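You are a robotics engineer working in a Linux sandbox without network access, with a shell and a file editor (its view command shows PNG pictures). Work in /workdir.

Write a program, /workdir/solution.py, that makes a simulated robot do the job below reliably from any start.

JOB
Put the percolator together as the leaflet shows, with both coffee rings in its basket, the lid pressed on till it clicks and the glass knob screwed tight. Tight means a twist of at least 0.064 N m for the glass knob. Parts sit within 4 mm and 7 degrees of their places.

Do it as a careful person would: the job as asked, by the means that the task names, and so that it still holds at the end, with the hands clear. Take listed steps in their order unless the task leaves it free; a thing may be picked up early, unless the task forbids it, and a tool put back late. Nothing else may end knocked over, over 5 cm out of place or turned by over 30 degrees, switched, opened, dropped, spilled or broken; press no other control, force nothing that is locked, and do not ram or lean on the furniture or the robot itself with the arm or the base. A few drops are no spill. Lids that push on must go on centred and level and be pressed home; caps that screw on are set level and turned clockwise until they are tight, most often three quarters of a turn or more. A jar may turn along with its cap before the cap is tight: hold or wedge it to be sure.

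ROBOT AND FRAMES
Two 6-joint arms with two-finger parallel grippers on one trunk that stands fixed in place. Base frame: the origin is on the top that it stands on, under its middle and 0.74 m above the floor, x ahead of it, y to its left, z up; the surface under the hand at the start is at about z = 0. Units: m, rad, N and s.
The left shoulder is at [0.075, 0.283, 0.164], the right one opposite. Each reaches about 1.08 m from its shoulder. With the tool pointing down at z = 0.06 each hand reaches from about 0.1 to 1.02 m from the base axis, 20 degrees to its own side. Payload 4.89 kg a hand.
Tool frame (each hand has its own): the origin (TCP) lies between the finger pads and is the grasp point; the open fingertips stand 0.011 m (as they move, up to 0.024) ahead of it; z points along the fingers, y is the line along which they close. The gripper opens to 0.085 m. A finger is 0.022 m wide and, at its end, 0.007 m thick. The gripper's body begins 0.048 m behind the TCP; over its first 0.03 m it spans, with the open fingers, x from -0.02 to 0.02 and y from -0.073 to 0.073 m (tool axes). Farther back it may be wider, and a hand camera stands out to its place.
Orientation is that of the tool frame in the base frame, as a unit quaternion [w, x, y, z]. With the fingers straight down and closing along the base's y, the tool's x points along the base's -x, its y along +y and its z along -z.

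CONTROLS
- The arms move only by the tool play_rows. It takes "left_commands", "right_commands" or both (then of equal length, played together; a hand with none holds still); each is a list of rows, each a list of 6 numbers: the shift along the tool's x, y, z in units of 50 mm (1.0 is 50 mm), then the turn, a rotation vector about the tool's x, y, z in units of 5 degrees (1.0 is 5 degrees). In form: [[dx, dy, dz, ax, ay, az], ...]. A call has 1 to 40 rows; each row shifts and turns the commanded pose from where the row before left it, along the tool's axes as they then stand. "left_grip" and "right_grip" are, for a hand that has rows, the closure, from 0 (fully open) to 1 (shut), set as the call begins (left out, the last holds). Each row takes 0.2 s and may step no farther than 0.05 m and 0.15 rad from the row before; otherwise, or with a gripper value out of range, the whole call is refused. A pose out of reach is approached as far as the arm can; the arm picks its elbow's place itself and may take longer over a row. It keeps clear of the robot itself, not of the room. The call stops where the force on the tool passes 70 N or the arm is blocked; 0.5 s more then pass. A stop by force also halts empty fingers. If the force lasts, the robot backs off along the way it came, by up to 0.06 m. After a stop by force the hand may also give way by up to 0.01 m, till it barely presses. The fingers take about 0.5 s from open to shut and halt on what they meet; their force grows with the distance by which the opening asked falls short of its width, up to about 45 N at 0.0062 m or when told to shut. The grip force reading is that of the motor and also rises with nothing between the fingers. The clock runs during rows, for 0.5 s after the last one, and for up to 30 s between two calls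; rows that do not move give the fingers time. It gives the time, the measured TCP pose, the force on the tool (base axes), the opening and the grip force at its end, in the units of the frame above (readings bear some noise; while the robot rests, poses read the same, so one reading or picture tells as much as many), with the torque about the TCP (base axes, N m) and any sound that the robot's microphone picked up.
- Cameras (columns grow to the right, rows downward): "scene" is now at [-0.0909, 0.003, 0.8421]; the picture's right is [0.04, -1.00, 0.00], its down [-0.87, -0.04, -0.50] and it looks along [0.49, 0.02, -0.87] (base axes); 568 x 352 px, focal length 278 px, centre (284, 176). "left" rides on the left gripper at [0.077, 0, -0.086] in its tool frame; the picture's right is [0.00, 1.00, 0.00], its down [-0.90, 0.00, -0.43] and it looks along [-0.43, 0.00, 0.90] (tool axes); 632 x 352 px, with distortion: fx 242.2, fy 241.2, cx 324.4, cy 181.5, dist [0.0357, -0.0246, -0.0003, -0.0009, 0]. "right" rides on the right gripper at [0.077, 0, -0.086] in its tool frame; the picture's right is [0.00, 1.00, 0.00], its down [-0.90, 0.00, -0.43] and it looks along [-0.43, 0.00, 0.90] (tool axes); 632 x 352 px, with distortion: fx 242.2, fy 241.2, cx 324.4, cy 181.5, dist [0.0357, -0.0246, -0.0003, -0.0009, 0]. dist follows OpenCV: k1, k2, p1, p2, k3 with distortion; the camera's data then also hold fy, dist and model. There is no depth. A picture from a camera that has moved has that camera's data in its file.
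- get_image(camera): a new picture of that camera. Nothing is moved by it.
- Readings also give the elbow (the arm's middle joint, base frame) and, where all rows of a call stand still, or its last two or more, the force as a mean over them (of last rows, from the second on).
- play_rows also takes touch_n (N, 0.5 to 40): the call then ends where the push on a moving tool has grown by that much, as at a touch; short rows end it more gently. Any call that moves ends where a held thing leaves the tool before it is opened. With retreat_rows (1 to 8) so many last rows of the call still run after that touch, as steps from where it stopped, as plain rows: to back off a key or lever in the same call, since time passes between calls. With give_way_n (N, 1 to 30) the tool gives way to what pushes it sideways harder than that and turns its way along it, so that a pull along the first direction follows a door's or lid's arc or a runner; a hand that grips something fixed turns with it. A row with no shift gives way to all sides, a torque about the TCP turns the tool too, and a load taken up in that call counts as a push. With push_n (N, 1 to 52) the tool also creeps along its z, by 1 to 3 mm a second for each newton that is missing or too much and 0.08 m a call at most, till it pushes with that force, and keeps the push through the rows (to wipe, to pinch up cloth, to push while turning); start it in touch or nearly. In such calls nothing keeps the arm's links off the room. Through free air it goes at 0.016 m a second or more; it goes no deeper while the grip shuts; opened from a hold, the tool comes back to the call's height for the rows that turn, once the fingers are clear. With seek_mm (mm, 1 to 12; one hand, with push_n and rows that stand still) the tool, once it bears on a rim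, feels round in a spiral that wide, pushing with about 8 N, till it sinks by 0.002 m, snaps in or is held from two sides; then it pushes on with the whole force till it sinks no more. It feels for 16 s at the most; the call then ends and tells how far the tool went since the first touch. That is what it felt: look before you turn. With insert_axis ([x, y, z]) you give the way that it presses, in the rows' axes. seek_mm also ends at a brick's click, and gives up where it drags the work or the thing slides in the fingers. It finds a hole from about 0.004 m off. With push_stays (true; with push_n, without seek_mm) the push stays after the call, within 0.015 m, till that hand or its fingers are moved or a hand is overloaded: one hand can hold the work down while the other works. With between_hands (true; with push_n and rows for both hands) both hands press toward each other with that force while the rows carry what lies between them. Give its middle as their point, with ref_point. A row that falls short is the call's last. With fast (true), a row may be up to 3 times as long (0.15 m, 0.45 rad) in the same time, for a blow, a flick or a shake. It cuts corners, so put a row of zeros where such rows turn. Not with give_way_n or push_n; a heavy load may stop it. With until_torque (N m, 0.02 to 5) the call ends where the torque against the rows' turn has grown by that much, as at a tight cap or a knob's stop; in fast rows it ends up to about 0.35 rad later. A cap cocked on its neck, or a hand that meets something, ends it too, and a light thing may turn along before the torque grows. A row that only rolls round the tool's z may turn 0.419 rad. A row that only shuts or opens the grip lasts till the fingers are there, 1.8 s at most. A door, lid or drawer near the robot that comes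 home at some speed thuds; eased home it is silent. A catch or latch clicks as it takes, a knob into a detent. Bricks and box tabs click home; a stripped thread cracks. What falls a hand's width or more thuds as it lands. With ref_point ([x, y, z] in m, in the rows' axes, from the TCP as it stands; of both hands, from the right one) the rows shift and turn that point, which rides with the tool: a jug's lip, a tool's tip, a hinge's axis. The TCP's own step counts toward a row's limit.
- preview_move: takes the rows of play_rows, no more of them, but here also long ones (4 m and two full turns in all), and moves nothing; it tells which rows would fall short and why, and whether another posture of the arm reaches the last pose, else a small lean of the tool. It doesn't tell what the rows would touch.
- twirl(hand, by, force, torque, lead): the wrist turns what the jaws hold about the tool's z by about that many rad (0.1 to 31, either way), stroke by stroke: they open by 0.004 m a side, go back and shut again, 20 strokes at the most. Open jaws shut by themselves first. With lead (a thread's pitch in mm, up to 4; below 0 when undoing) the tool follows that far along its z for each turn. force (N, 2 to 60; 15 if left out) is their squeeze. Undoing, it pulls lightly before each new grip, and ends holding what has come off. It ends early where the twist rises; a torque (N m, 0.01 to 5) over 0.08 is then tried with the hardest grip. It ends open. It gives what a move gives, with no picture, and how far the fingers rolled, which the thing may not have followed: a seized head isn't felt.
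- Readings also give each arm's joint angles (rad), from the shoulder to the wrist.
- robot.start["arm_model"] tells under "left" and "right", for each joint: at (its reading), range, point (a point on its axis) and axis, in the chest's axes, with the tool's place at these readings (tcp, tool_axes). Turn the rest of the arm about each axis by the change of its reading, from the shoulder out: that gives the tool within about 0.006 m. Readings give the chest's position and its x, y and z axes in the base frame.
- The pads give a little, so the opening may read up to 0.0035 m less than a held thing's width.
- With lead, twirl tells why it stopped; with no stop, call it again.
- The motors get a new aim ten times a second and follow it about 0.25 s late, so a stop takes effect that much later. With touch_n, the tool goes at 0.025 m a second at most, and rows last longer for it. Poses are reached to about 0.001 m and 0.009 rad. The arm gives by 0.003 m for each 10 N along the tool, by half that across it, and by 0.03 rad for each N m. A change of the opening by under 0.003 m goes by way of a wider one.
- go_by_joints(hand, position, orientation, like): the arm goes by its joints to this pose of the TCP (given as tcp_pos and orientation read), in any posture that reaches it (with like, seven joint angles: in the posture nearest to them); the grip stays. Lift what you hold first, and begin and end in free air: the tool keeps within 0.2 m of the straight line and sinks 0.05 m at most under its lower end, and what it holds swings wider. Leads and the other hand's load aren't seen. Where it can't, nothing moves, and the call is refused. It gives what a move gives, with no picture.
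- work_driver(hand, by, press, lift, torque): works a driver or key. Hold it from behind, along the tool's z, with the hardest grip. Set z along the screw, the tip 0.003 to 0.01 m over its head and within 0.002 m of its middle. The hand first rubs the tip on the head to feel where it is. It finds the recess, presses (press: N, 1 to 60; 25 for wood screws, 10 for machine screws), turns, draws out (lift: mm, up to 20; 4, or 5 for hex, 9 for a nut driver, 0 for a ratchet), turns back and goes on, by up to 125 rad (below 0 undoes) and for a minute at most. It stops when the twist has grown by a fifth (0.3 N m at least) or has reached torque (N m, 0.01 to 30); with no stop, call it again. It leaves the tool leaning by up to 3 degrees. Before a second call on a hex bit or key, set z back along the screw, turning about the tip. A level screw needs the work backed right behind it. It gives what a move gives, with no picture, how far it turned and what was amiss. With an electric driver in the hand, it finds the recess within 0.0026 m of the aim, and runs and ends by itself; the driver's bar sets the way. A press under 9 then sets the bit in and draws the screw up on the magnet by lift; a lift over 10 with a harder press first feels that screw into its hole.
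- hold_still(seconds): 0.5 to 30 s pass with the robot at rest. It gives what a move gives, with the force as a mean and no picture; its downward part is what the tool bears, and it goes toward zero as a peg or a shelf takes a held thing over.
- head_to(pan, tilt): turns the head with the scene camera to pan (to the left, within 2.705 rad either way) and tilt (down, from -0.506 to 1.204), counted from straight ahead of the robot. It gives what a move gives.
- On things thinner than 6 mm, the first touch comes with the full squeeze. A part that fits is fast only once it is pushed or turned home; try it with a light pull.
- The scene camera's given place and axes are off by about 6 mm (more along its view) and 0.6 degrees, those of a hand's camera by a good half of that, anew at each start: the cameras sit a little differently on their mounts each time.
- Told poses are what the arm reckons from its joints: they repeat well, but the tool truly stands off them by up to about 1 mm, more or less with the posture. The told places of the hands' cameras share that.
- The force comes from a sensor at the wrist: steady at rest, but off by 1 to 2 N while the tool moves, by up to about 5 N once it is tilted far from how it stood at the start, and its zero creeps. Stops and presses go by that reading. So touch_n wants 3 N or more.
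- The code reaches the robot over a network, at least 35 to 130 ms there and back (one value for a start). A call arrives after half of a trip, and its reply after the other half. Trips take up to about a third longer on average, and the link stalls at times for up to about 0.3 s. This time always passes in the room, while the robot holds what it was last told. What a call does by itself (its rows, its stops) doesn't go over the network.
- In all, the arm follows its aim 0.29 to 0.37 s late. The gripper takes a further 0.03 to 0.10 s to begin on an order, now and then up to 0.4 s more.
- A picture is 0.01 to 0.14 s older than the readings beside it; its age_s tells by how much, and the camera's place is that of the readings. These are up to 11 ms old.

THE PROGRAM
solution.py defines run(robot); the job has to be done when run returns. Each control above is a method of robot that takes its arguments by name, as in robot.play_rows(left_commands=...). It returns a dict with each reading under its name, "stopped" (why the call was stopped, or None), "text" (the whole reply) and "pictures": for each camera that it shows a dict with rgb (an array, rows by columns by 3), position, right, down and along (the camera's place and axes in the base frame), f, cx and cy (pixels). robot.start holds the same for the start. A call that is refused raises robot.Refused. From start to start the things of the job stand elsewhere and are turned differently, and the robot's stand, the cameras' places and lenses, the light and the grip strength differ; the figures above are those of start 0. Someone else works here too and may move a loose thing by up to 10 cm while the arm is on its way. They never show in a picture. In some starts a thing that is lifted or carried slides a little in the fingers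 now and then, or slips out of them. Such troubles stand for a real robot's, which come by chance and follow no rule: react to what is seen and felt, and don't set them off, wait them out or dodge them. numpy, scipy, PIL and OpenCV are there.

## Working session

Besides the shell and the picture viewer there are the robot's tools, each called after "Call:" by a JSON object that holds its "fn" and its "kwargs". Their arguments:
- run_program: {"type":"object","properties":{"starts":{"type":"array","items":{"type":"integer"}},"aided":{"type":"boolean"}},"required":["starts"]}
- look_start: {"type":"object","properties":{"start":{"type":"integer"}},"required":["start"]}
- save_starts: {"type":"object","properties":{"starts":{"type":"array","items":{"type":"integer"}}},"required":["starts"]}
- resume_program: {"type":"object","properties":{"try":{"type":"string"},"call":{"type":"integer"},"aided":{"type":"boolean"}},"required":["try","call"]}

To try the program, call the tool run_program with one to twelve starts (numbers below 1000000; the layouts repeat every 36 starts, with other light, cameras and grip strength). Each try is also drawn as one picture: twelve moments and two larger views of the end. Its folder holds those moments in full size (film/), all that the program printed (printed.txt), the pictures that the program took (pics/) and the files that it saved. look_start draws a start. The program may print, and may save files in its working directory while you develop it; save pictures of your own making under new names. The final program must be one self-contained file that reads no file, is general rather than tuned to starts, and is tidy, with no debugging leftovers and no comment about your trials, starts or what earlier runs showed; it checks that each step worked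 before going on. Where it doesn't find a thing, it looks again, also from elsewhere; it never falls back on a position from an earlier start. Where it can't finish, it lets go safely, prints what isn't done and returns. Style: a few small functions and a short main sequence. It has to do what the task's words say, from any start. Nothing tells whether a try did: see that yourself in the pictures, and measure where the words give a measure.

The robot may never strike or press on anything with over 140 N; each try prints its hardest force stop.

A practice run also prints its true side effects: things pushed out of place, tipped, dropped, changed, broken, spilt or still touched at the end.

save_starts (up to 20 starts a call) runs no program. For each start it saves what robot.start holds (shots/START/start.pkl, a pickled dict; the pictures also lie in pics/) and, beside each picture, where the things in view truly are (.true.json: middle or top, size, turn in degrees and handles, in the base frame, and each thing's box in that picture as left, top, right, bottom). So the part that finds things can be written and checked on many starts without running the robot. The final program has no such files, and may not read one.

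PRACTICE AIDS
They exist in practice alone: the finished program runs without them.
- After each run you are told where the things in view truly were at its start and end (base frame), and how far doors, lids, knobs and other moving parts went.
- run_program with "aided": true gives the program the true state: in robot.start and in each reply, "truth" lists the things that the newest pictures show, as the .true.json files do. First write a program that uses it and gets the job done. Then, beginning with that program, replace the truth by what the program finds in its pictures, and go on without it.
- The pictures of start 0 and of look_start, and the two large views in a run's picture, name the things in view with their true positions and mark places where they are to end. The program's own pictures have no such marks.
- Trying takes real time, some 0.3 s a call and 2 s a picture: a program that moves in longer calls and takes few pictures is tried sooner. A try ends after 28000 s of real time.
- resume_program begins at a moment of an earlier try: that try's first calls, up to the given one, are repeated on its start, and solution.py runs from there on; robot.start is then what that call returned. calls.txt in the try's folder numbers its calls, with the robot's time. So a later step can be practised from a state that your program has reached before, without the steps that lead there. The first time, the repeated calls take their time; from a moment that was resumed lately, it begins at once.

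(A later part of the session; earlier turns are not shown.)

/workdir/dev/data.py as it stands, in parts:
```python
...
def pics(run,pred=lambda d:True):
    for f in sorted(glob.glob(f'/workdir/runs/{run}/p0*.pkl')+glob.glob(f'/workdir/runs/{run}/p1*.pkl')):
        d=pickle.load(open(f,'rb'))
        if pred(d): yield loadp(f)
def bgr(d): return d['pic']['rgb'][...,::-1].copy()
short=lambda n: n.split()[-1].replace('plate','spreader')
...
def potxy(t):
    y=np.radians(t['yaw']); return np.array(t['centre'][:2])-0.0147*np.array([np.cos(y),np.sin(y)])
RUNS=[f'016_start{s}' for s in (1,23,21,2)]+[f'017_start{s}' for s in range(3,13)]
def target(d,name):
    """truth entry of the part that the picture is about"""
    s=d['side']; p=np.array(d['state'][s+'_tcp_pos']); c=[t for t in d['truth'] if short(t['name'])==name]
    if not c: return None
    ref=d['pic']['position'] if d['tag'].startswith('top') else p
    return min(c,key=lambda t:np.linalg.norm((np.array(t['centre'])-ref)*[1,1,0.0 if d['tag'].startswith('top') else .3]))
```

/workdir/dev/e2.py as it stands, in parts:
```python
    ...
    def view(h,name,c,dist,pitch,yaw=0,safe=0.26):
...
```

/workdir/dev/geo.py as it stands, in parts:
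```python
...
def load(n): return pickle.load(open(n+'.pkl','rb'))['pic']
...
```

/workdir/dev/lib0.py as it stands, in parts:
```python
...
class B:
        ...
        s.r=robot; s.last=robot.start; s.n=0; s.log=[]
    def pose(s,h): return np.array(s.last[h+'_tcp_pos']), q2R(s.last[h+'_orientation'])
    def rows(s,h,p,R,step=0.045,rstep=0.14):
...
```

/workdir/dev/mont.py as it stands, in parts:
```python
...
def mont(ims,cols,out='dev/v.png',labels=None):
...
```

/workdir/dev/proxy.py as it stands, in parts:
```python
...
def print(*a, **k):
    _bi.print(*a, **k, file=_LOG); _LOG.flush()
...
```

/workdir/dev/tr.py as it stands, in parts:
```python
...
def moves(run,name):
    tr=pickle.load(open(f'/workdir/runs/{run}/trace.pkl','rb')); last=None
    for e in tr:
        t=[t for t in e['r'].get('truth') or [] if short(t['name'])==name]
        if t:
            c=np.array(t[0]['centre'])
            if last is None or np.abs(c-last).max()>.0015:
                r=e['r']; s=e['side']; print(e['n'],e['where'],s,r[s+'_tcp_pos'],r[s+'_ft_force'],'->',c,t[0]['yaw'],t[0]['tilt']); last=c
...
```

View /workdir/dev/v.png

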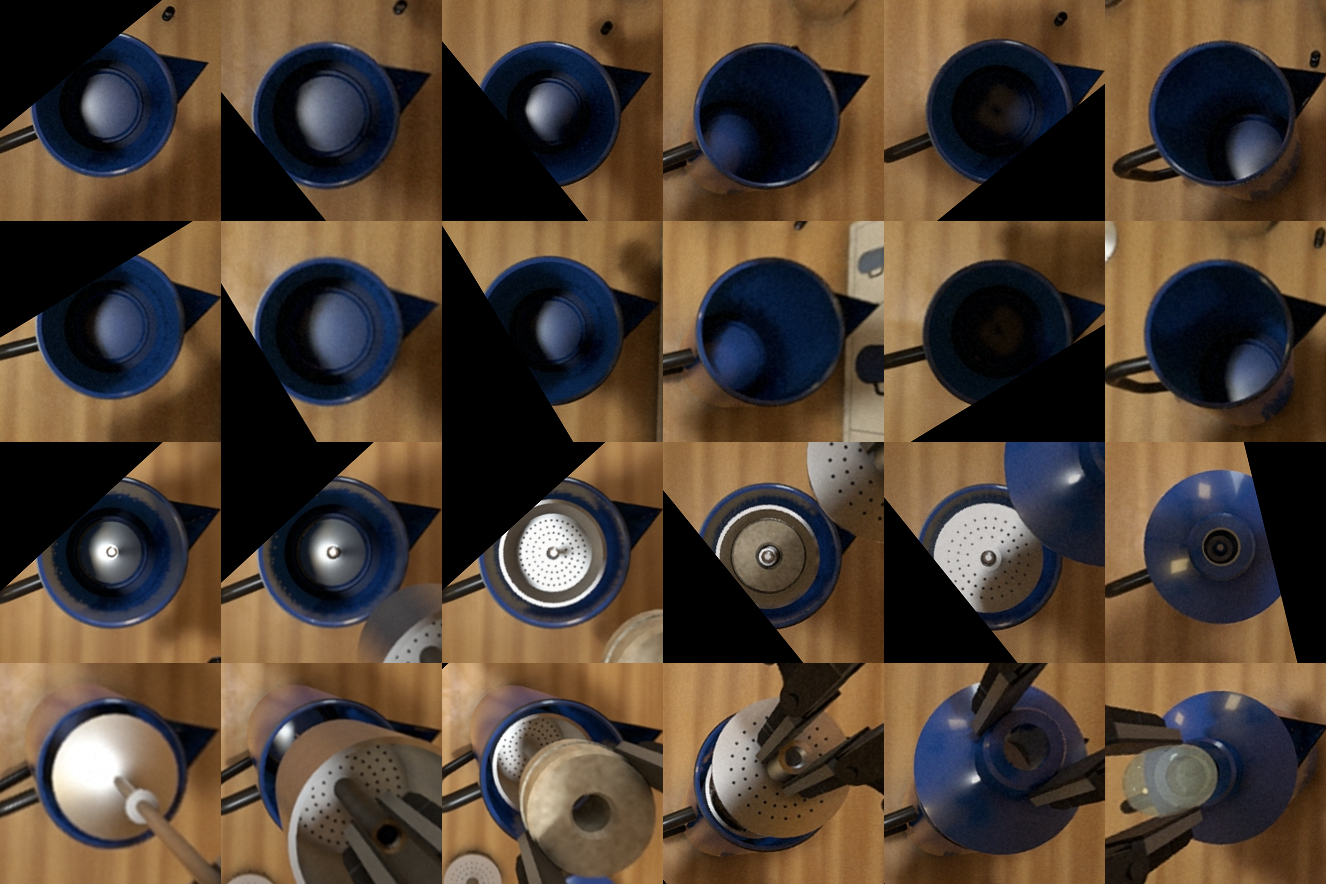

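```bash
cd /workdir; python - <<'E'
import sys; sys.path.insert(0,'dev')
from data import *; from mont import mont; from geo import *
ims=[]
for tag in ('far','near','held','nadir'):
    seen=set()
    for d in pics('017_start10',lambda d:d['tag'].startswith(tag) and 'ring2' not in d['tag']):
        if d['tag'] in seen: continue
        seen.add(d['tag']); ims.append(bgr(d)[90:330,214:434])
mont(ims,7)
E
```

```text
(no output)
```

View /workdir/dev/v.png

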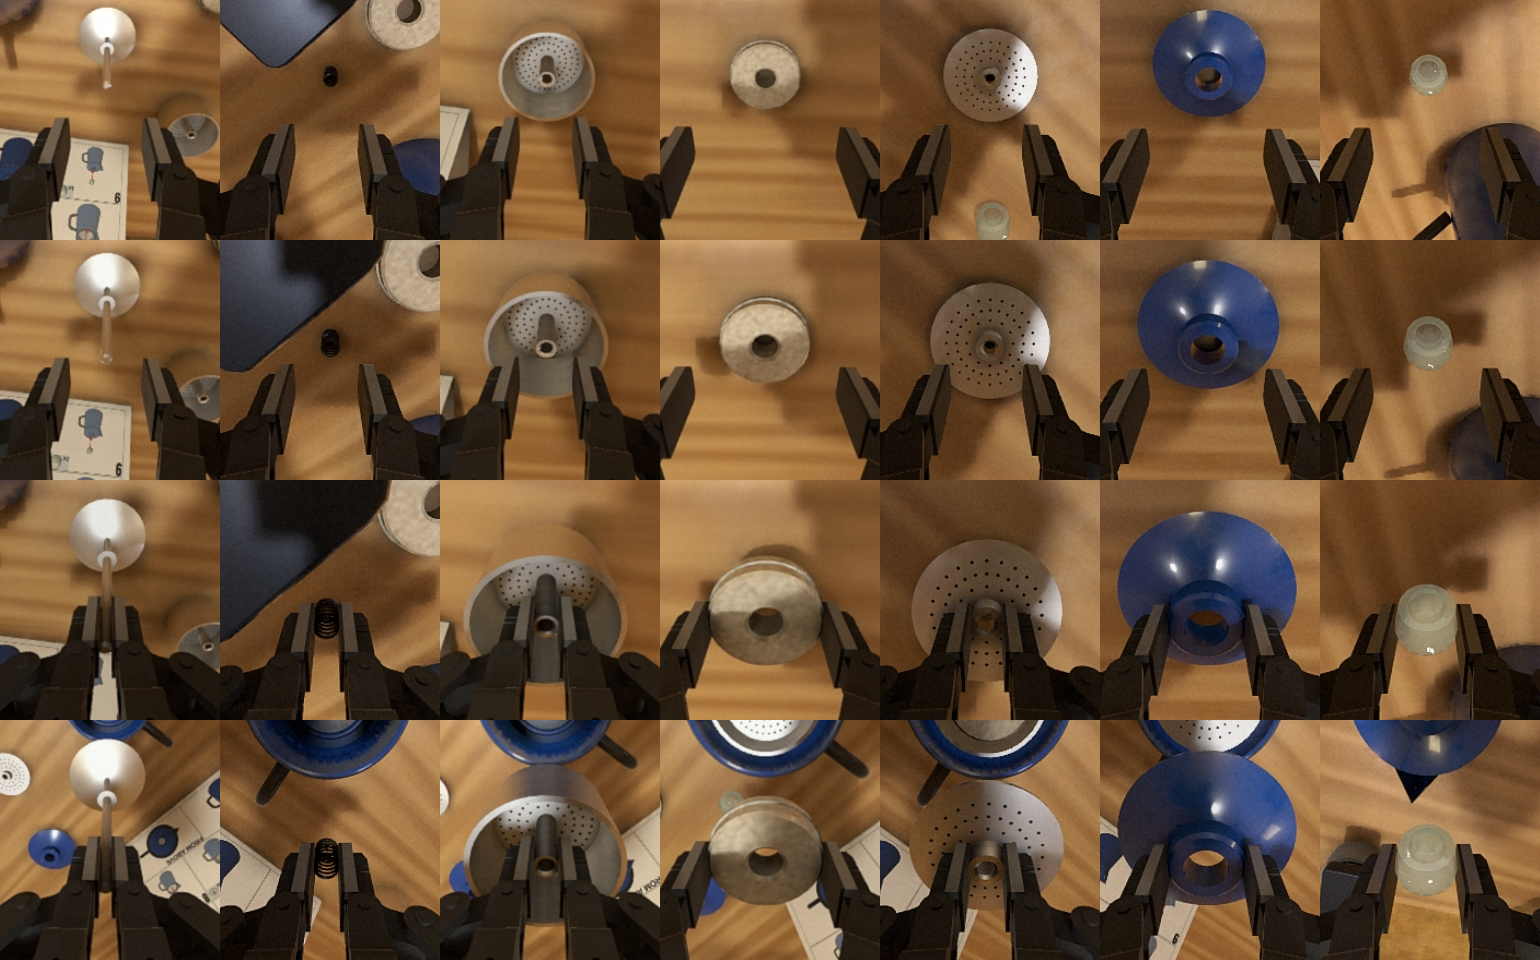

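```bash
cd /workdir; python - <<'E'
import sys; sys.path.insert(0,'dev')
from data import *; from mont import mont; from geo import *
d=next(pics('017_start10',lambda d:d['tag']=='far spring')); print(d['state']['left_tcp_pos'],d['state']['right_tcp_pos'],d['side'])
e=next(pics('017_start10',lambda d:d['tag']=='top spring'))
mont([bgr(d),bgr(e)],2)
E
```

```text
[0.4744, 0.3579, 0.3593] [0.1168, -0.0336, 0.1259] right
```

View /workdir/dev/v.png

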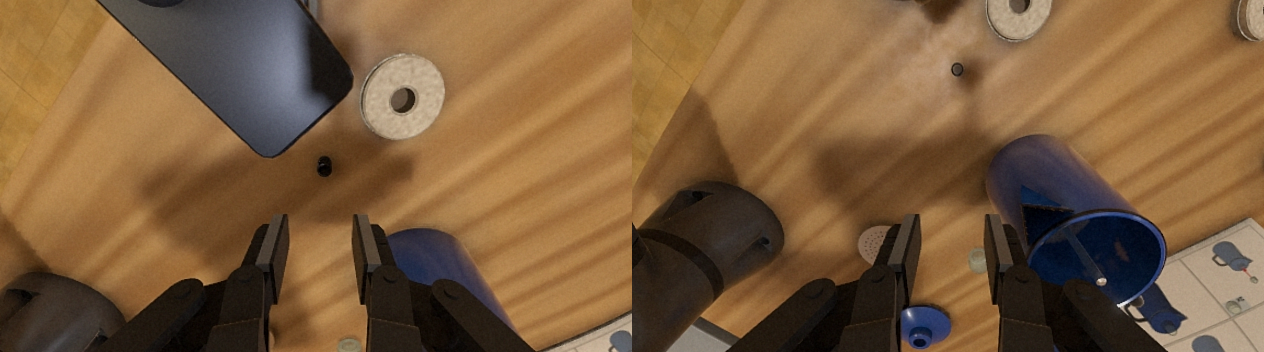

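```bash
cd /workdir
python - <<'E'
import sys; sys.path.insert(0,'dev')
from data import *; from mont import mont
mont([cv2.resize(cv2.imread(f'shots/{s}/pics/000_scene.png'),None,fx=.36,fy=.36,interpolation=cv2.INTER_AREA) for s in range(12,36)],6)
E
```

```text
(no output)
```

View /workdir/dev/v.png

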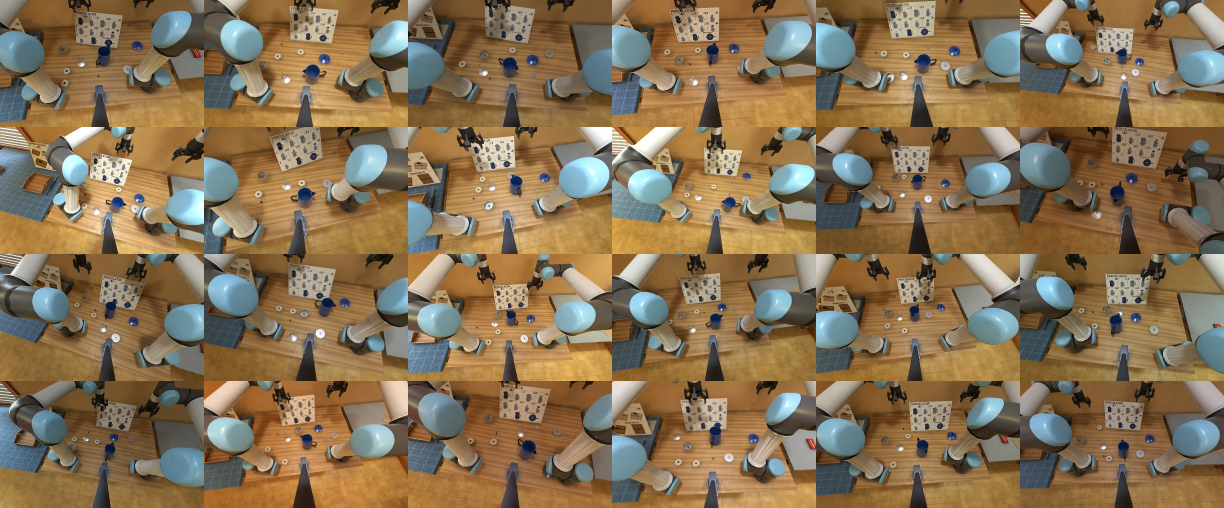

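```bash
cd /workdir; cat > dev/v0.py <<'E'
import numpy as np, cv2
from scipy import ndimage
from scipy.optimize import least_squares
from scipy.spatial.transform import Rotation
UP=np.array([0,0,1.])
ANGLES = np.linspace(0, 2 * np.pi, 90, endpoint=False)
AROUND = np.stack([np.cos(ANGLES), np.sin(ANGLES), 0 * ANGLES], 1)

class View:
    def __init__(self, picture, mount):
        self.picture, self.mount = picture, mount
        rgb = cv2.GaussianBlur(picture['rgb'].astype(np.float32), (0, 0), 0.7)
        logs = np.log(rgb + 8)
        red, green, blue = np.moveaxis(logs, 2, 0)
        colour = np.dstack([logs.mean(2), blue - red, green - red])
        wood = np.median(colour[(colour[..., 1] < -0.35) & (colour[..., 0] > 3.7)], axis=0)
        self.colour = colour - wood
        k = np.exp(wood[1:])
        self.edges = np.dstack([rgb.mean(2), 2 * (rgb[..., 2] - k[0] * rgb[..., 0]), 2 * (rgb[..., 1] - k[1] * rgb[..., 0])]).astype(np.float32)
    def pose(self):
        axes = np.array([self.picture[k] for k in ('right', 'down', 'along')])
        return self.picture['position'] + self.mount[:3] @ axes, Rotation.from_rotvec(self.mount[3:]).as_matrix() @ axes
    def project(self, points):
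        lens, (eye, axes) = self.picture, self.pose()
        x, y, depth = np.moveaxis((points - eye) @ axes.T, -1, 0)
        x, y = np.clip([x, y] / np.maximum(depth, 1e-3), -1.6, 1.6)
        (k1, k2, p1, p2, k3), s = lens['dist'], x * x + y * y
        grow = 1 + s * (k1 + s * (k2 + s * k3)) + 2 * (p1 * y + p2 * x)
        return np.stack([lens['f'] * (x * grow + p2 * s) + lens['cx'], lens['fy'] * (y * grow + p1 * s) + lens['cy']], -1)

def sample(image, pixels):
    return cv2.remap(image, pixels.astype(np.float32), None, cv2.INTER_LINEAR, borderValue=[np.nan] * 4)

def outline(hull, marks, centre, eye):
    """offsets of visible edge points from the centre and their outward directions"""
    circles = np.array(hull)
    reach = (AROUND @ (centre - eye) + circles[:, :1]) / (eye[2] - centre[2] - circles[:, 1:2])
    chosen = circles[np.argmax(reach, 0)]
    rings = [chosen] + [np.tile(m, (len(AROUND), 1)) for m in marks]
    r, z = np.concatenate(rings).T[:2]
    out = np.tile(AROUND, (len(rings), 1))
    return r[:, None] * out + z[:, None] * UP, out

def trace(view, points, out, band=3.0):
    pixels = view.project(points)
    along = view.project(points + 1e-3 * np.cross(UP, out)) - pixels
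    normals = along[:, ::-1] * [1, -1] / np.linalg.norm(along, axis=1, keepdims=True)
    steps = np.arange(-band - 0.75, band + 0.76, 0.25)
    strip = sample(view.edges, pixels[:, None] + steps[:, None] * normals[:, None])
    slope = np.nan_to_num(np.linalg.norm(strip[:, 4:] - strip[:, :-4], axis=2))
    best = slope.argmax(1); peak = slope.max(1)
    w = np.maximum(slope - 0.8 * peak[:, None], 0) * (abs(np.arange(slope.shape[1]) - best[:, None]) <= 4) + 1e-9
    shift = w @ steps[2:-2] / w.sum(1)
    good = (best > 0) & (best < slope.shape[1] - 1) & (slope[:, 0] * slope[:, -1] > 0)
    return pixels + shift[:, None] * normals, normals, good * peak / (peak + 8)
E
cat > dev/t1.py <<'E'
import sys; sys.path.insert(0,'dev')
from data import *; from v0 import *
np.set_printoptions(precision=2,suppress=True,linewidth=170)
def coarse(view,hull,centre,span=.008,step=.001):
    g=np.arange(-span,span+1e-6,step); best=[]
    off,out=outline(hull,[],centre,view.pose()[0]); off,out=off[::2],out[::2]
    C=centre+np.stack([*np.meshgrid(g,g),0*np.meshgrid(g,g)[0]],-1).reshape(-1,1,3)
    a=sample(view.edges,view.project(C+off-.0008*out)); b=sample(view.edges,view.project(C+off+.0008*out))
    s=np.nan_to_num(np.linalg.norm(a-b,axis=2)); s=(s/(s+15)).mean(1)
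    return C[s.argmax(),0]
def calibrate(views,pot,R=0.051,Z=0.16,free=True,sil=True):
    mount=views[0].mount; mount[:]=0
    hull=[(R,Z),(0.0625,0.0)]
    cs=[coarse(v,hull[:1],pot) for v in views]; p=np.r_[np.zeros(6),np.mean(cs,0)[:2],0,0]
    for it in range(3):
        obs=[]
        for v,c in zip(views,cs):
            if it: c=np.r_[p[6:8],p[8]]
            off,out=outline(hull,[],c,v.pose()[0]); keep=off[:,2]>.1; off,out=off[keep],out[keep]
            obs.append((v,off,out,*trace(v,c+off+p[9]*out,out,3 if it==0 else 2)))
        def res(p):
            mount[:]=p[:6]
            return np.concatenate([w*((v.project(p[6:9]+off+p[9]*out)-px)*n).sum(1) for v,off,out,px,n,w in obs]+[p[:3]/.003*.3,p[3:6]/.006*.3,[p[8]/(.003 if free else 1e-5)*.3,p[9]/.001*.3]])
        r=least_squares(res,p,loss='soft_l1',f_scale=.3,x_scale=.001); p=r.x
    mount[:]=p[:6]
    return p,np.sqrt(np.median(r.fun**2))
if __name__=='__main__':
  M={}
  for run in RUNS:
    for side in ('left','right'):
        ds=list(pics(run,lambda d:d['tag']=='calib' and d['side']==side))
        P=[potxy([t for t in d['truth'] if short(t['name'])=='pot'][0]) for d in ds]
        if np.ptp(P,axis=0).max()>.003: print(run,side,'moved'); continue
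        mount=np.zeros(6); views=[View(d['pic'],mount) for d in ds]
        p,e=calibrate(views,np.r_[P[0],0]); M[run,side]=p
        print(run[4:],side[0],len(ds),p[:3]*1e3,np.degrees(p[3:6]),'pot err',(p[6:8]-P[0])*1e3,'z,r',p[8:]*1e3,round(e,2))
  pickle.dump(M,open('dev/mounts.pkl','wb'))
E
python dev/t1.py
```

```text
start1 l 6 [-1.36  0.26  2.27] [ 0.54 -0.64  0.25] pot err [-0.89  0.49] z,r [ 1.99 -0.69] 0.22
start1 r 6 [ 2.24 -3.75 -7.56] [ 0.48  0.21 -0.15] pot err [-2.24 -0.68] z,r [-0.4  -0.59] 0.23
start23 l 6 [ 0.61  0.41 -1.41] [-0.07  0.14 -0.19] pot err [-1.88 -0.02] z,r [-2.1  -0.53] 0.17
start23 r 6 [0.54 0.89 2.09] [-0.07  0.03  0.41] pot err [-0.47 -0.22] z,r [ 1.1 -0.3] 0.15
start21 l 5 [-7.44  2.45 -0.26] [-0.05 -0.55 -0.25] pot err [-0.22 -0.62] z,r [ 0.51 -0.03] 0.3
start21 r 6 [-1.39 -2.06 -2.92] [-0.04 -0.28  0.29] pot err [1.06 0.54] z,r [-0.73 -0.14] 0.21
start2 l 6 [-3.88 -2.37  2.09] [ 0.52 -0.89 -0.38] pot err [ 0.21 -0.24] z,r [ 3.4  -1.11] 0.2
start2 r 6 [-4.04 -0.53  2.36] [ 0.15 -0.58 -0.03] pot err [-0.61  1.1 ] z,r [ 0.32 -0.53] 0.2
start3 l 6 [ 1.84  1.48 -0.78] [ 0.39 -0.59  0.12] pot err [-0.43  1.48] z,r [ 0.49 -0.6 ] 0.23
start3 r 6 [ 1.27 -0.47  5.8 ] [0.29 0.32 0.03] pot err [-0.54 -0.54] z,r [ 0.8  -0.46] 0.16
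start4 l 6 [-0.96 -2.43  0.9 ] [ 0.59 -0.16 -0.32] pot err [0.41 0.3 ] z,r [ 2.32 -0.91] 0.2
start4 r 6 [ 2.43  4.45 -1.42] [0.46 0.02 0.6 ] pot err [-1.2   1.55] z,r [ 0.06 -0.71] 0.17
start5 l 3 [ 1.02 -2.49 -1.85] [ 0.48 -0.71 -0.66] pot err [0.23 0.71] z,r [-0.6  -0.88] 0.21
017_start5 right moved
start6 l 6 [ 1.52 -6.26  4.8 ] [-0.18 -0.45 -0.02] pot err [ 0.35 -0.18] z,r [-1.79 -0.68] 0.24
start6 r 6 [-0.77  1.89  0.51] [ 0.36  0.26 -0.33] pot err [-0.85  1.14] z,r [-0.42 -0.35] 0.19
start7 l 6 [-0.3   4.1   2.38] [ 0.61 -0.53 -0.44] pot err [-1.85  0.58] z,r [ 1.25 -0.81] 0.14
start7 r 6 [3.45 0.13 2.64] [ 0.12 -0.03  0.42] pot err [-0.88 -1.69] z,r [ 5.98 -0.93] 0.15
start8 l 6 [-1.12  1.09 -3.15] [ 0.12 -0.38 -0.39] pot err [-0.57  1.16] z,r [-2.86 -0.81] 0.16
start8 r 6 [ 4.09 -1.14 -2.24] [0.32 0.17 0.49] pot err [-1.48 -0.6 ] z,r [-1.09 -0.51] 0.16
start9 l 6 [-0.35  1.65  0.46] [ 0.18 -0.41  0.23] pot err [-0.97 -0.84] z,r [-1.95 -0.51] 0.19
start9 r 6 [5.04 4.18 2.74] [0.4  0.44 0.09] pot err [-0.31  0.39] z,r [ 0.81 -0.31] 0.17
start10 l 6 [ 0.28 -1.67 -3.3 ] [ 0.5  -0.81  0.19] pot err [-0.82 -0.13] z,r [-1.49 -0.82] 0.18
start10 r 6 [ 4.01 -1.09  0.36] [-0.01  0.53  0.23] pot err [-1.54  0.83] z,r [ 1.85 -0.66] 0.15
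start11 l 6 [-1.45 -0.75  0.41] [-0.03 -0.42 -0.08] pot err [-0.39 -0.59] z,r [-1.38 -0.81] 0.17
start11 r 6 [0.37 2.41 0.75] [0.34 0.05 0.59] pot err [0.38 1.3 ] z,r [ 1.64 -0.85] 0.18
start12 l 6 [-2.32  2.07 -1.06] [-0.12 -0.51 -0.38] pot err [-1.34 -0.51] z,r [ 0.44 -0.77] 0.14
start12 r 6 [-4.66  1.46  3.93] [0.02 0.21 0.28] pot err [ 0.32 -1.68] z,r [ 0.17 -0.57] 0.17
```

```bash
cd /workdir; cat > dev/t2.py <<'E'
import sys; sys.path.insert(0,'dev')
from t1 import *
class V2(View):
    def pose(self):
        eye,axes=View.pose(self)
        T=Rotation.from_rotvec([*self.mount[6:8],0]).as_matrix()
        return eye,axes@T.T
def calibrate2(views,pot,R=0.0504,Z=0.16,sz=1e-5,sr=1e-3):
    mount=views[0].mount; mount[:]=0
    hull=[(R,Z),(0.0625,0.0)]
    cs=[coarse(v,hull[:1],pot) for v in views]; p=np.r_[np.zeros(8),np.mean(cs,0)[:2],0,0]
    for it in range(3):
        obs=[]
        for v,c in zip(views,cs):
            if it: c=p[8:11].copy()
            off,out=outline(hull,[],c,v.pose()[0]); keep=off[:,2]>.1; off,out=off[keep],out[keep]
            obs.append((v,off,out,*trace(v,c+off+p[11]*out,out,3 if it==0 else 2)))
        def res(p):
            mount[:]=p[:8]
            return np.concatenate([w*((v.project(p[8:11]+off+p[11]*out)-px)*n).sum(1) for v,off,out,px,n,w in obs]+[p[:3]/.003*.6,p[3:8]/.006*.6,[p[10]/sz*.3,p[11]/sr*.3]])
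        r=least_squares(res,p,loss='soft_l1',f_scale=.3,x_scale=.001); p=r.x
    mount[:]=p[:8]
    return p,np.sqrt(np.median(r.fun**2))
if __name__=='__main__':
  M={}
  for side in ('left','right'):
    for run in RUNS:
        ds=list(pics(run,lambda d:d['tag']=='calib' and d['side']==side))
        P=[potxy([t for t in d['truth'] if short(t['name'])=='pot'][0]) for d in ds]
        if np.ptp(P,axis=0).max()>.003: continue
        mount=np.zeros(8); views=[V2(d['pic'],mount) for d in ds]
        p,e=calibrate2(views,np.r_[P[0],0]); M[run,side]=p
        print(run[4:],side[0],p[:3]*1e3,np.degrees(p[3:6]),'tilt',np.degrees(p[6:8]),'pot err',(p[8:10]-P[0])*1e3,'r',p[11:]*1e3,round(e*e,3))
  pickle.dump(M,open('dev/mounts.pkl','wb'))
E
python dev/t2.py
```

```text
Traceback (most recent call last):
  File "/workdir/dev/t2.py", line 32, in <module>
    p,e=calibrate2(views,np.r_[P[0],0]); M[run,side]=p
        ~~~~~~~~~~^^^^^^^^^^^^^^^^^^^^^
  File "/workdir/dev/t2.py", line 11, in calibrate2
    cs=[coarse(v,hull[:1],pot) for v in views]; p=np.r_[np.zeros(8),np.mean(cs,0)[:2],0,0]
        ~~~~~~^^^^^^^^^^^^^^^^
  File "/workdir/dev/t1.py", line 6, in coarse
    off,out=outline(hull,[],centre,view.pose()[0]); off,out=off[::2],out[::2]
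                                   ~~~~~~~~~^^
  File "/workdir/dev/t2.py", line 5, in pose
    eye,axes=View.pose(self)
             ~~~~~~~~~^^^^^^
  File "/workdir/dev/v0.py", line 22, in pose
    return self.picture['position'] + self.mount[:3] @ axes, Rotation.from_rotvec(self.mount[3:]).as_matrix() @ axes
                                                             ~~~~~~~~~~~~~~~~~~~~^^^^^^^^^^^^^^^^
  File "scipy/spatial/transform/_rotation.pyx", line 1280, in scipy.spatial.transform._rotation.Rotation.from_rotvec
ValueError: Expected `rot_vec` to have shape (3,) or (N, 3), got (5,)
```

```bash
cd /workdir; sed -i 's/self.mount\[3:\])/self.mount[3:6])/' dev/v0.py; python dev/t2.py
```

```text
start1 l [-0.36 -1.    4.17] [ 0.64 -0.38  0.42] tilt [ 0.34 -0.05] pot err [-0.72  1.65] r [-0.14] 0.044
start23 l [ 0.9   1.08 -3.29] [-0.    0.22 -0.16] tilt [ 0.11 -0.04] pot err [-1.75  0.36] r [0.04] 0.033
start21 l [-6.55  1.82  0.42] [ 0.05 -0.3  -0.16] tilt [ 0.31 -0.18] pot err [0.4  0.48] r [0.48] 0.078
start2 l [-0.4   1.01  1.55] [-0.78  0.1  -0.96] tilt [-0.22  0.71] pot err [-2.05 -0.87] r [-0.33] 0.073
start3 l [ 2.7   0.22 -0.03] [ 0.63 -0.36  0.23] tilt [ 0.46 -0.01] pot err [-0.37  3.07] r [-0.17] 0.047
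start4 l [-0.64 -3.14  3.03] [ 0.5  -0.07 -0.26] tilt [ 0.02 -0.12] pot err [0.79 0.33] r [-0.28] 0.04
start5 l [ 3.17 -0.9  -0.15] [ 0.02 -0.26 -0.42] tilt [ 0.14 -0.94] pot err [3.81 1.77] r [-0.66] 0.033
start6 l [11.64 -8.34  2.06] [0.2  1.97 1.14] tilt [1.54 0.01] pot err [1.13 6.35] r [-1.17] 0.078
start7 l [0.27 3.44 3.57] [ 0.63 -0.38 -0.36] tilt [ 0.15 -0.03] pot err [-1.76  1.1 ] r [-0.24] 0.017
start8 l [-0.67  2.4  -5.58] [ 0.08 -0.27 -0.33] tilt [ 0.07 -0.11] pot err [-0.19  1.43] r [-0.23] 0.028
start9 l [ 0.21  1.83 -1.25] [ 0.35 -0.26  0.31] tilt [0.27 0.03] pot err [-1.08  0.09] r [0.01] 0.046
start10 l [ 1.53  0.03 -4.1 ] [ 0.15 -0.49  0.34] tilt [ 0.   -0.49] pot err [ 0.88 -0.11] r [-0.23] 0.034
start11 l [-0.5  -1.03 -0.57] [ 0.18 -0.18  0.04] tilt [0.4  0.04] pot err [-0.51  0.81] r [-0.36] 0.025
start12 l [-1.7   1.45 -0.47] [-0.03 -0.36 -0.3 ] tilt [ 0.22 -0.04] pot err [-1.21  0.28] r [-0.27] 0.023
start1 r [ 2.08 -4.07 -8.08] [ 0.62  0.17 -0.18] tilt [-0.17  0.07] pot err [-2.51 -1.27] r [-0.] 0.052
start23 r [0.1  0.84 3.07] [-0.18 -0.07  0.32] tilt [ 0.09 -0.16] pot err [0.11 0.06] r [0.36] 0.025
start21 r [-2.12 -1.56 -3.89] [-0.04 -0.46  0.16] tilt [-0.1 -0.2] pot err [1.78 0.21] r [0.57] 0.048
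start2 r [-1.82  0.21  3.41] [-0.19  0.01  0.28] tilt [0.7  0.31] pot err [-1.66  3.4 ] r [-0.02] 0.037
start3 r [ 0.81 -0.51  5.26] [0.09 0.04 0.09] tilt [-0.16 -0.22] pot err [ 1.79 -0.35] r [-1.2] 0.054
start4 r [ 2.59  3.73 -1.19] [0.61 0.1  0.55] tilt [0.01 0.12] pot err [-1.61  1.66] r [-0.27] 0.038
start6 r [-0.02  1.44  0.46] [ 0.49  0.44 -0.18] tilt [0.02 0.22] pot err [-1.64  1.21] r [0.07] 0.028
start7 r [ 1.85 -0.5   7.26] [-0.56 -0.65  0.36] tilt [ 0.03 -0.9 ] pot err [ 3.87 -0.85] r [-1.71] 0.053
start8 r [ 3.63 -1.81 -3.43] [0.65 0.06 0.41] tilt [-0.32  0.19] pot err [-2.14 -1.68] r [0.01] 0.021
start9 r [5.08 4.32 3.58] [0.25 0.45 0.11] tilt [ 0.17 -0.07] pot err [-0.06  0.97] r [0.31] 0.031
start10 r [ 3.15 -3.49  1.59] [0.49 0.32 0.07] tilt [-0.56  0.24] pot err [-2.36 -1.03] r [-0.12] 0.024
start11 r [0.77 0.32 2.18] [0.72 0.19 0.58] tilt [-0.13  0.44] pot err [-1.11  0.87] r [-0.39] 0.02
start12 r [-4.3   0.33  4.15] [0.29 0.31 0.31] tilt [-0.09  0.27] pot err [-0.62 -1.95] r [-0.17] 0.02
```

```bash
cd /workdir; cat > dev/t3.py <<'E'
import sys; sys.path.insert(0,'dev')
from t1 import *
from scipy.spatial.transform import Rotation as Ro
SH=dict(stem=([(0.04,0.001)],[]), spring=([(0.0068,0.001),(0.0068,0.019)],[]), basket=([(0.0395,0.054)],[(0.0045,0.054)]),
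  ring=([(0.029,0.0),(0.029,0.022)],[(0.009,0.022)]), spreader=([(0.04,0.002)],[(0.0045,0.022)]), lid=([(0.0515,0.008)],[(0.011,0.038)]),
  knob=([(0.016,0.009),(0.016,0.026)],[]), pot=([(0.0504,0.16)],[]), potlid=([(0.0515,0.160)],[(0.011,0.190)]), tip=([(0.0033,0.172)],[]))
GR=dict(stem=.16,spring=.033,basket=.06,ring=.031,spreader=.034,lid=.051,knob=.0385)
HT=dict(stem=.168,spring=.02,basket=.054,ring=.022,spreader=.022,lid=.038,knob=.033)
def fit(view,name,c,freez=False,span=.008):
    hull,marks=SH[name]; c=coarse(view,hull,np.array(c,float),span); p=np.r_[c,0]
    for band in (3,2):
        off,out=outline(hull,marks,p[:3],view.pose()[0]); px,n,w=trace(view,p[:3]+off,out,band)
        m=np.repeat(np.arange(1+len(marks)),90); w=w*np.where(m,0.5,1)
        def res(p): return np.r_[w*((view.project(p[:3]+off+(p[3]*(m==0))[:,None]*out)-px)*n).sum(1),(p[2]-c[2])/(.02 if freez else 1e-5),p[3]/(1e-5 if freez else .002)]
        r=least_squares(res,p,loss='soft_l1',f_scale=.3,x_scale=.001); p=r.x
    return p,np.mean((w*(np.abs(r.fun[:-2])<.6))[:90])
def tool(st,s): return np.array(st[s+'_tcp_pos']),Ro.from_quat(np.roll(st[s+'_orientation'],-1)).as_matrix()
if __name__=='__main__':
    out=[]
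    for run in RUNS:
        tr=pickle.load(open(f'runs/{run}/trace.pkl','rb'))
        MT={}; PR={}
        for side in ('left','right'):
            ds=list(pics(run,lambda d:d['tag']=='calib' and d['side']==side))
            P=[potxy([t for t in d['truth'] if short(t['name'])=='pot'][0]) for d in ds]
            if np.ptp(P,axis=0).max()>.003 or len(ds)<6: continue
            mount=np.zeros(6); views=[View(d['pic'],mount) for d in ds]
            a,b=[fit(views[i],'pot',[*P[0],0])[0][:2] for i in (0,4)]
            PR[side]=tool(ds[0]['state'],side)[1][:2,:2].T@(a-b)/2
            calibrate(views,np.r_[P[0],0],R=.0504,free=False); MT[side]=mount.copy()
        cur={}
        for d in pics(run,lambda d:d['tag'].split()[0] in('top','far','near','held','nadir','mouth')):
            k,key=d['tag'].split(); n=key.strip('2'); s=d['side']
            if s not in MT: continue
            t=target(d,n); tp,tR=tool(d['state'],s)
            if t is None: continue
            base=np.array(t['centre'])-[0,0,HT[n]/2]
            if k=='top': cur={}
            e=cur[k]=dict(tp=tp,tR=tR,base=base,file=d['file'])
            for cal,mount in (('raw',np.zeros(6)),('cal',MT[s])):
                v=View(d['pic'],mount)
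                if k in('top','far','near'): e[cal]=fit(v,n,[*base[:2],0])
                if k in('held','nadir'): e[cal]=fit(v,n,base); e[cal+'z']=fit(v,n,base,True)
                if k=='nadir':
                    P=potxy([t for t in d['truth'] if short(t['name'])=='pot'][0]); e['P']=P
                    e[cal+'pot']=fit(v,'potlid' if n=='knob' else 'pot',[*P,0])
            if k=='mouth' and 'top' in cur:
                num=int(d['file'][-8:-4]); hn=int(cur['held']['file'][-8:-4])
                g=[x for x in tr if x['n']<hn and 'grip' in x['where']][-1]; cur['grasp']=tool(g['r'],s)
                hs=[]
                for x in tr:
                    if num-6<=x['n']<num:
                        c=[t for t in x['r']['truth'] if short(t['name'])==n]; p=np.array(x['r'][s+'_tcp_pos'])
                        if c: hs.append(min((np.array(t['centre'])-p for t in c),key=np.linalg.norm))
                cur['h']=np.mean(hs,0); cur['pair']=PR[s]; out.append((run,n,s,cur))
    pickle.dump(out,open('dev/e2e.pkl','wb'))
E
time python dev/t3.py; cat > dev/t4.py <<'E'
import pickle,numpy as np
np.set_printoptions(precision=2,suppress=True,linewidth=170)
D=pickle.load(open('dev/e2e.pkl','rb'))
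for n in ['stem','spring','basket','ring','spreader','lid','knob']:
    E=[c for r,m,s,c in D if m==n]; print('==',n,len(E))
    for k in('top','far','near','held'):
        e=np.array([[*(c[k]['tR'].T@(c[k]['cal'][0][:3]-c[k]['base']*[1,1,k=='held']))[:2]*1e3,c[k]['cal'][0][3]*1e3,c[k]['cal'][1]] for c in E]); print(' ',k,'mean',e.mean(0),'sd',e.std(0),'minq',e[:,3].min().round(2),end=';' if k in('top','near') else '\n')
    def e2e(f):
        r=[]
        for c in E:
            R=c['nadir']['tR'][:2,:2]; off,T=f(c,R,c['grasp'][1][:2,:2]); r.append(R.T@(c['h'][:2]+T-R@off-c['nadir']['P'])*1e3)
        r=np.array(r); return f'{r.mean(0)}+-{r.std(0)} max {np.hypot(*r.T).max():.1f}'
    gx=lambda c,G,k,cal:G.T@(c[k][cal][0][:2]-c['grasp'][0][:2])
    print('  top+cal ',e2e(lambda c,R,G:(gx(c,G,'top','cal')*[1,0],c['nadir']['calpot'][0][:2])),' near+cal',e2e(lambda c,R,G:(gx(c,G,'near','cal')*[1,0],c['nadir']['calpot'][0][:2])))
    print('  top+pair',e2e(lambda c,R,G:((gx(c,G,'top','raw')-c['pair'])*[1,0],c['nadir']['rawpot'][0][:2]-R@c['pair'])),' hand raw z',e2e(lambda c,R,G:(R.T@(c['nadir']['rawz'][0][:2]-c['nadir']['tp'][:2]),c['nadir']['rawpot'][0][:2])),' hand cal',e2e(lambda c,R,G:(R.T@(c['nadir']['cal'][0][:2]-c['nadir']['tp'][:2]),c['nadir']['calpot'][0][:2])))
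E
python dev/t4.py
```

```text
== stem 12
  top mean [0.39 0.65 0.19 0.65] sd [1.66 1.49 0.13 0.09] minq 0.49;  far mean [-0.07  0.44  0.09  0.74] sd [1.63 1.85 0.32 0.04] minq 0.64
  near mean [-0.3   0.34  0.18  0.73] sd [1.2  1.48 0.37 0.06] minq 0.63;  held mean [-0.51  0.05  0.28  0.72] sd [0.98 1.01 0.35 0.06] minq 0.6
  top+cal  [ 0.4  -0.46]+-[0.63 0.76] max 1.6  near+cal [14.14 -0.46]+-[72.15  0.76] max 240.3
  top+pair [ 0.36 -0.75]+-[0.73 1.14] max 2.6  hand raw z [ 0.61 -0.79]+-[0.57 0.78] max 2.3  hand cal [ 1.38 -0.54]+-[0.86 0.67] max 3.9
== spring 13
  top mean [ 0.65 -0.28 -0.69  0.64] sd [0.99 1.03 0.24 0.06] minq 0.47;  far mean [-0.05  0.17 -0.53  0.66] sd [1.4  1.21 0.36 0.12] minq 0.3
  near mean [ 0.02 -0.08 -0.34  0.61] sd [1.07 1.21 0.32 0.13] minq 0.3;  held mean [-0.36  0.16 -0.24  0.57] sd [1.24 1.41 0.29 0.11] minq 0.22
  top+cal  [-0.05  0.28]+-[1.49 1.37] max 4.6  near+cal [-15.15   0.28]+-[39.39  1.37] max 136.6
  top+pair [-0.58  0.66]+-[1.23 2.  ] max 4.6  hand raw z [2.35 0.39]+-[1.79 1.01] max 5.0  hand cal [1.07 0.11]+-[0.8  0.99] max 3.8
== basket 12
  top mean [0.33 0.36 0.47 0.79] sd [0.57 0.6  0.4  0.18] minq 0.32;  far mean [ 1.13 -0.02  0.06  0.53] sd [0.62 0.64 0.4  0.13] minq 0.34
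  near mean [ 1.35 -0.14 -0.13  0.39] sd [0.81 0.98 0.45 0.11] minq 0.27;  held mean [ 0.6   0.02 -0.02  0.36] sd [1.35 1.59 0.31 0.09] minq 0.23
  top+cal  [0.59 0.15]+-[0.75 1.23] max 3.3  near+cal [-50.3    0.16]+-[87.73  1.23] max 229.2
  top+pair [0.6  0.77]+-[0.57 2.  ] max 4.5  hand raw z [0.63 0.28]+-[1.5  1.39] max 4.0  hand cal [0.56 0.32]+-[1.   0.93] max 3.5
== ring 23
  top mean [0.78 0.02 0.47 0.67] sd [1.09 1.07 0.24 0.07] minq 0.47;  far mean [0.34 0.36 0.47 0.56] sd [1.35 1.25 0.41 0.11] minq 0.32
  near mean [0.69 0.27 0.3  0.46] sd [1.11 1.16 0.28 0.11] minq 0.24;  held mean [ 0.42 -0.02 -0.09  0.41] sd [1.38 1.32 0.3  0.09] minq 0.23
  top+cal  [-0.07  0.26]+-[1.35 1.51] max 6.0  near+cal [-49.79   0.26]+-[114.17   1.51] max 338.3
  top+pair [-0.41  0.75]+-[1.07 2.18] max 4.8  hand raw z [1.2  0.39]+-[1.63 1.46] max 5.0  hand cal [0.08 0.  ]+-[0.96 0.89] max 3.1
== spreader 12
  top mean [ 0.33 -0.34  2.09  0.33] sd [1.21 0.89 0.09 0.18] minq 0.01;  far mean [0.08 0.69 0.43 0.3 ] sd [1.07 0.94 0.42 0.12] minq 0.18
  near mean [-0.02  1.49 -0.09  0.22] sd [1.4  1.27 0.44 0.06] minq 0.16;  held mean [-1.14  1.92 -0.16  0.2 ] sd [1.93 2.08 0.31 0.03] minq 0.15
  top+cal  [0.28 0.65]+-[1.26 1.33] max 5.0  near+cal [1.87 0.65]+-[4.19 1.33] max 15.4
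  top+pair [-0.29  0.27]+-[0.85 1.42] max 3.8  hand raw z [ 2.84 -2.11]+-[2.45 3.66] max 11.0  hand cal [ 1.57 -1.67]+-[1.59 1.72] max 6.3
== lid 12
  top mean [-0.   -0.29  1.43  0.76] sd [0.98 0.88 0.12 0.06] minq 0.65;  far mean [-0.88  0.35  1.    0.6 ] sd [1.   0.79 1.12 0.16] minq 0.34
  near mean [-0.48  0.79  1.21  0.26] sd [1.   0.86 1.08 0.27] minq 0.01;  held mean [-0.1   0.87  0.46  0.34] sd [0.95 1.04 0.41 0.17] minq 0.2
  top+cal  [0.82 0.19]+-[0.61 0.95] max 2.3  near+cal [-69.52   0.19]+-[124.18   0.95] max 335.0
  top+pair [ 0.06 -0.09]+-[1.04 1.09] max 3.0  hand raw z [-0.45 -0.37]+-[1.29 2.1 ] max 7.1  hand cal [ 0.63 -0.2 ]+-[0.66 0.44] max 1.4
== knob 12
  top mean [ 0.08 -0.41 -1.35  0.68] sd [1.41 0.82 0.3  0.11] minq 0.49;  far mean [ 0.52  0.26 -0.39  0.7 ] sd [1.08 0.71 0.15 0.08] minq 0.55
  near mean [ 0.34  0.49 -0.13  0.69] sd [1.15 0.72 0.15 0.05] minq 0.62;  held mean [0.09 0.65 0.12 0.45] sd [1.42 0.79 0.12 0.03] minq 0.41
  top+cal  [-0.45 -0.11]+-[1.79 1.2 ] max 4.3  near+cal [-0.7  -0.11]+-[1.64 1.2 ] max 3.9
  top+pair [-1.09 -0.32]+-[1.94 1.77] max 5.1  hand raw z [-1.28 -0.5 ]+-[1.35 1.25] max 3.9  hand cal [-0.59 -0.75]+-[0.94 1.13] max 2.7
real	0m45.922s
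user	0m45.738s
sys	0m0.252s
```

```bash
cd /workdir; cat > dev/t5.py <<'E'
import sys; sys.path.insert(0,'dev')
from t3 import *; from mont import mont
D=pickle.load(open('dev/e2e.pkl','rb'))
for run in RUNS:
  for side in ('left','right'):
    E=[(n,c) for r,n,s,c in D if r==run and s==side]
    if E: print(run[4:],side[0],'pot',' '.join(str(((c['nadir']['calpot'][0][:2]-c['nadir']['P'])*1e3).round(1)) for n,c in E),'| top',' '.join(str((c['top']['tR'].T@(c['top']['cal'][0][:3]-c['top']['base'])*1e3)[:2].round(1)) for n,c in E))
def draw(view,name,p,S=3,half=105):
    hull,marks=SH[name]; off,out=outline(hull,marks,p[:3],view.pose()[0]); px,n,w=trace(view,p[:3]+off,out,3)
    m=view.project(p[:3]+off); c=m.mean(0).round().astype(int); half=int(np.abs(m-c).max()*1.15)+3; S=150/half
    A=np.array([[S,0,150-S*c[0]],[0,S,150-S*c[1]]]); im=cv2.warpAffine(view.picture['rgb'][...,::-1].copy(),A,(300,300),flags=cv2.INTER_CUBIC)
    for a,b,ww in zip(m,px,w):
        cv2.circle(im,tuple((A@[*a,1]).round().astype(int)),0,(0,0,255),-1)
        if ww>.2: cv2.circle(im,tuple((A@[*b,1]).round().astype(int)),1,(0,255,0),-1)
    return im
if __name__=='__main__':
  ims=[]
  for run,side in (('017_start6','left'),('016_start2','left')):
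    for d in list(pics(run,lambda d:d['tag']=='calib' and d['side']==side))[:5]:
        v=View(d['pic'],np.zeros(6)); P=potxy([t for t in d['truth'] if short(t['name'])=='pot'][0]); p,q=fit(v,'pot',[*P,0]); ims.append(draw(v,'pot',p))
  mont(ims,5)
E
python dev/t5.py
```

```text
start1 l pot [-0.4  0.5] [-1.4  0.9] [-1.   0.7] [-0.9  0.8] [-0.8  0.7] | top [-0.8  2.2] [0.1 0.9] [0.2 0.8] [0.1 1. ] [-0.   0.8]
start1 r pot [-2.1 -1. ] [-2.3 -1. ] [-1.7 -1. ] | top [ 1.4 -0.7] [ 1.3 -1. ] [ 1.1 -0.3]
start23 l pot [-1.  -0.6] [-1.7 -0.4] [-1.5 -0.2] [-1.4 -0.5] [-1.5 -0.4] [-1.7 -0.5] | top [-1.3 -0.1] [ 2.  -0.7] [0.8 0.1] [ 1.  -0.3] [ 0.9 -0.5] [ 0.8 -0.2]
start23 r pot [-0.4 -0.4] [-0.4 -1. ] | top [-0.1 -0.7] [-0.4 -0.9]
start21 r pot [1.5 0.6] [2.  0.6] [1.7 0.2] [ 1.4 -0.2] | top [ 1.2 -1.6] [-0.5 -0.4] [-0.6 -0.7] [-1.2 -0.5]
start2 l pot [-3.9  1.9] [3.  2.7] [2.4 2.8] [3.1 2.7] [3.4 3. ] [3.3 3. ] [-1.5 -1.1] | top [ 5.3 -1.3] [ 2.5 -0.1] [1.2 1.4] [ 3.2 -0.6] [ 3.4 -0.7] [2.7 0.2] [ 2.7 -0.3]
start2 r pot [-0.7  0.6] | top [-0.6 -0.1]
start3 l pot [-0.2  1.3] [-0.4  2. ] [-0.4  1.9] [-0.4  1.7] | top [0.1 1.7] [0.3 0.1] [0.7 0.2] [1.1 0.9]
start3 r pot [-1.2 -1.1] [-1.3 -1.4] [-1.6 -2.1] [ 0.2 -0.8] | top [ 1.7 -2.1] [ 1.8 -1.4] [ 1.8 -1.2] [ 2.4 -1.1]
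start4 l pot [ 0.6 -0.2] [0.4 0.5] [0.3 0.7] [0.4 0.4] [0.3 0.4] | top [-0.9  1.3] [-0.7  1. ] [-0.6  0.3] [-0.3  1. ] [-1.2  1.1]
start4 r pot [-1.3  1.1] [-1.6  0.4] [-1.8  1.5] | top [0.1 1. ] [0.  1.1] [ 0.3 -0.3]
start6 l pot [-1.8 -0.3] [1.2 1.5] [0.2 1.2] [1.  1.4] [1.5 1. ] | top [ 0.2 -2.7] [1.5 0.2] [-0.4  0. ] [ 0.9 -1.4] [ 0.5 -1.3]
start6 r pot [-1.1  1.2] [-0.9  1.4] [-0.5  1.6] | top [-0.6  0.2] [-0.5  0.1] [-0.5 -0.2]
start7 l pot [-1.3  0.5] [-2.   0.7] | top [1.4 2.5] [1.1 0.8]
start7 r pot [-2.1 -2.8] [-2.1 -2.6] | top [ 0.8 -1.2] [ 2.  -1.7]
start8 l pot [-0.5  1.2] [-0.5  1.4] [-0.8  1.7] [-0.6  1.4] [-1.1  0.9] | top [0.9 2.3] [0.3 1.8] [0.6 1.1] [0.8 2. ] [1.2 1. ]
start8 r pot [-2. -1.] [-2. -1.] [-1.7 -0.4] | top [ 1.3 -1.9] [ 0.6 -1.4] [ 1.1 -1.5]
start9 l pot [-0.4 -1. ] [-0.9 -0.8] [-0.7 -0.6] [-0.9 -0.6] [-1.  -0.2] | top [ 0.6 -0.3] [ 0.5 -0.7] [ 0.4 -0.6] [ 1.3 -0.8] [ 0.8 -0.9]
start9 r pot [-0.   0.2] [-0.1  0. ] [-0.1 -0. ] | top [-0.3  0.4] [-0.6  0.9] [-0.1  0.6]
start10 l pot [-0.4 -0.3] [-1.   0.2] [-0.8  0.1] [-0.7  0. ] | top [-0.8  0.4] [-0.2  0.2] [0.2 0.2] [-0.6  1.6]
start10 r pot [-1.7  0.5] [-1.5  0.6] [-1.5  0.4] [-1.3  1.1] | top [ 1.4 -1. ] [0.7 0.8] [0.4 0.3] [-1.1  0.6]
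start11 l pot [ 0.4 -0.4] [-0.4 -0.3] [-0.3 -0.3] [-0.3 -0.5] [-0.2 -0.8] | top [-0.2  1.1] [-0.9 -0.5] [-0.1 -0.7] [-0.3  0.1] [-0.4  0.2]
start11 r pot [1.  0.7] [1.2 0.8] [0.3 1.2] | top [-1.7 -0.1] [-1.7  0.7] [-1.5  0.9]
start12 l pot [-1.  -0.2] [-1.5  0. ] [-1.3 -0.4] [-1.  -0.2] | top [0.2 0.8] [0.2 0.8] [0.9 0.3] [0.8 0.6]
start12 r pot [ 0.4 -1.7] [ 0.5 -1.3] [ 0.3 -1.2] [-0.4 -1. ] | top [-0.5 -1.9] [-0.8 -1.5] [-1.  -1.7] [-1.8 -1.9]
```

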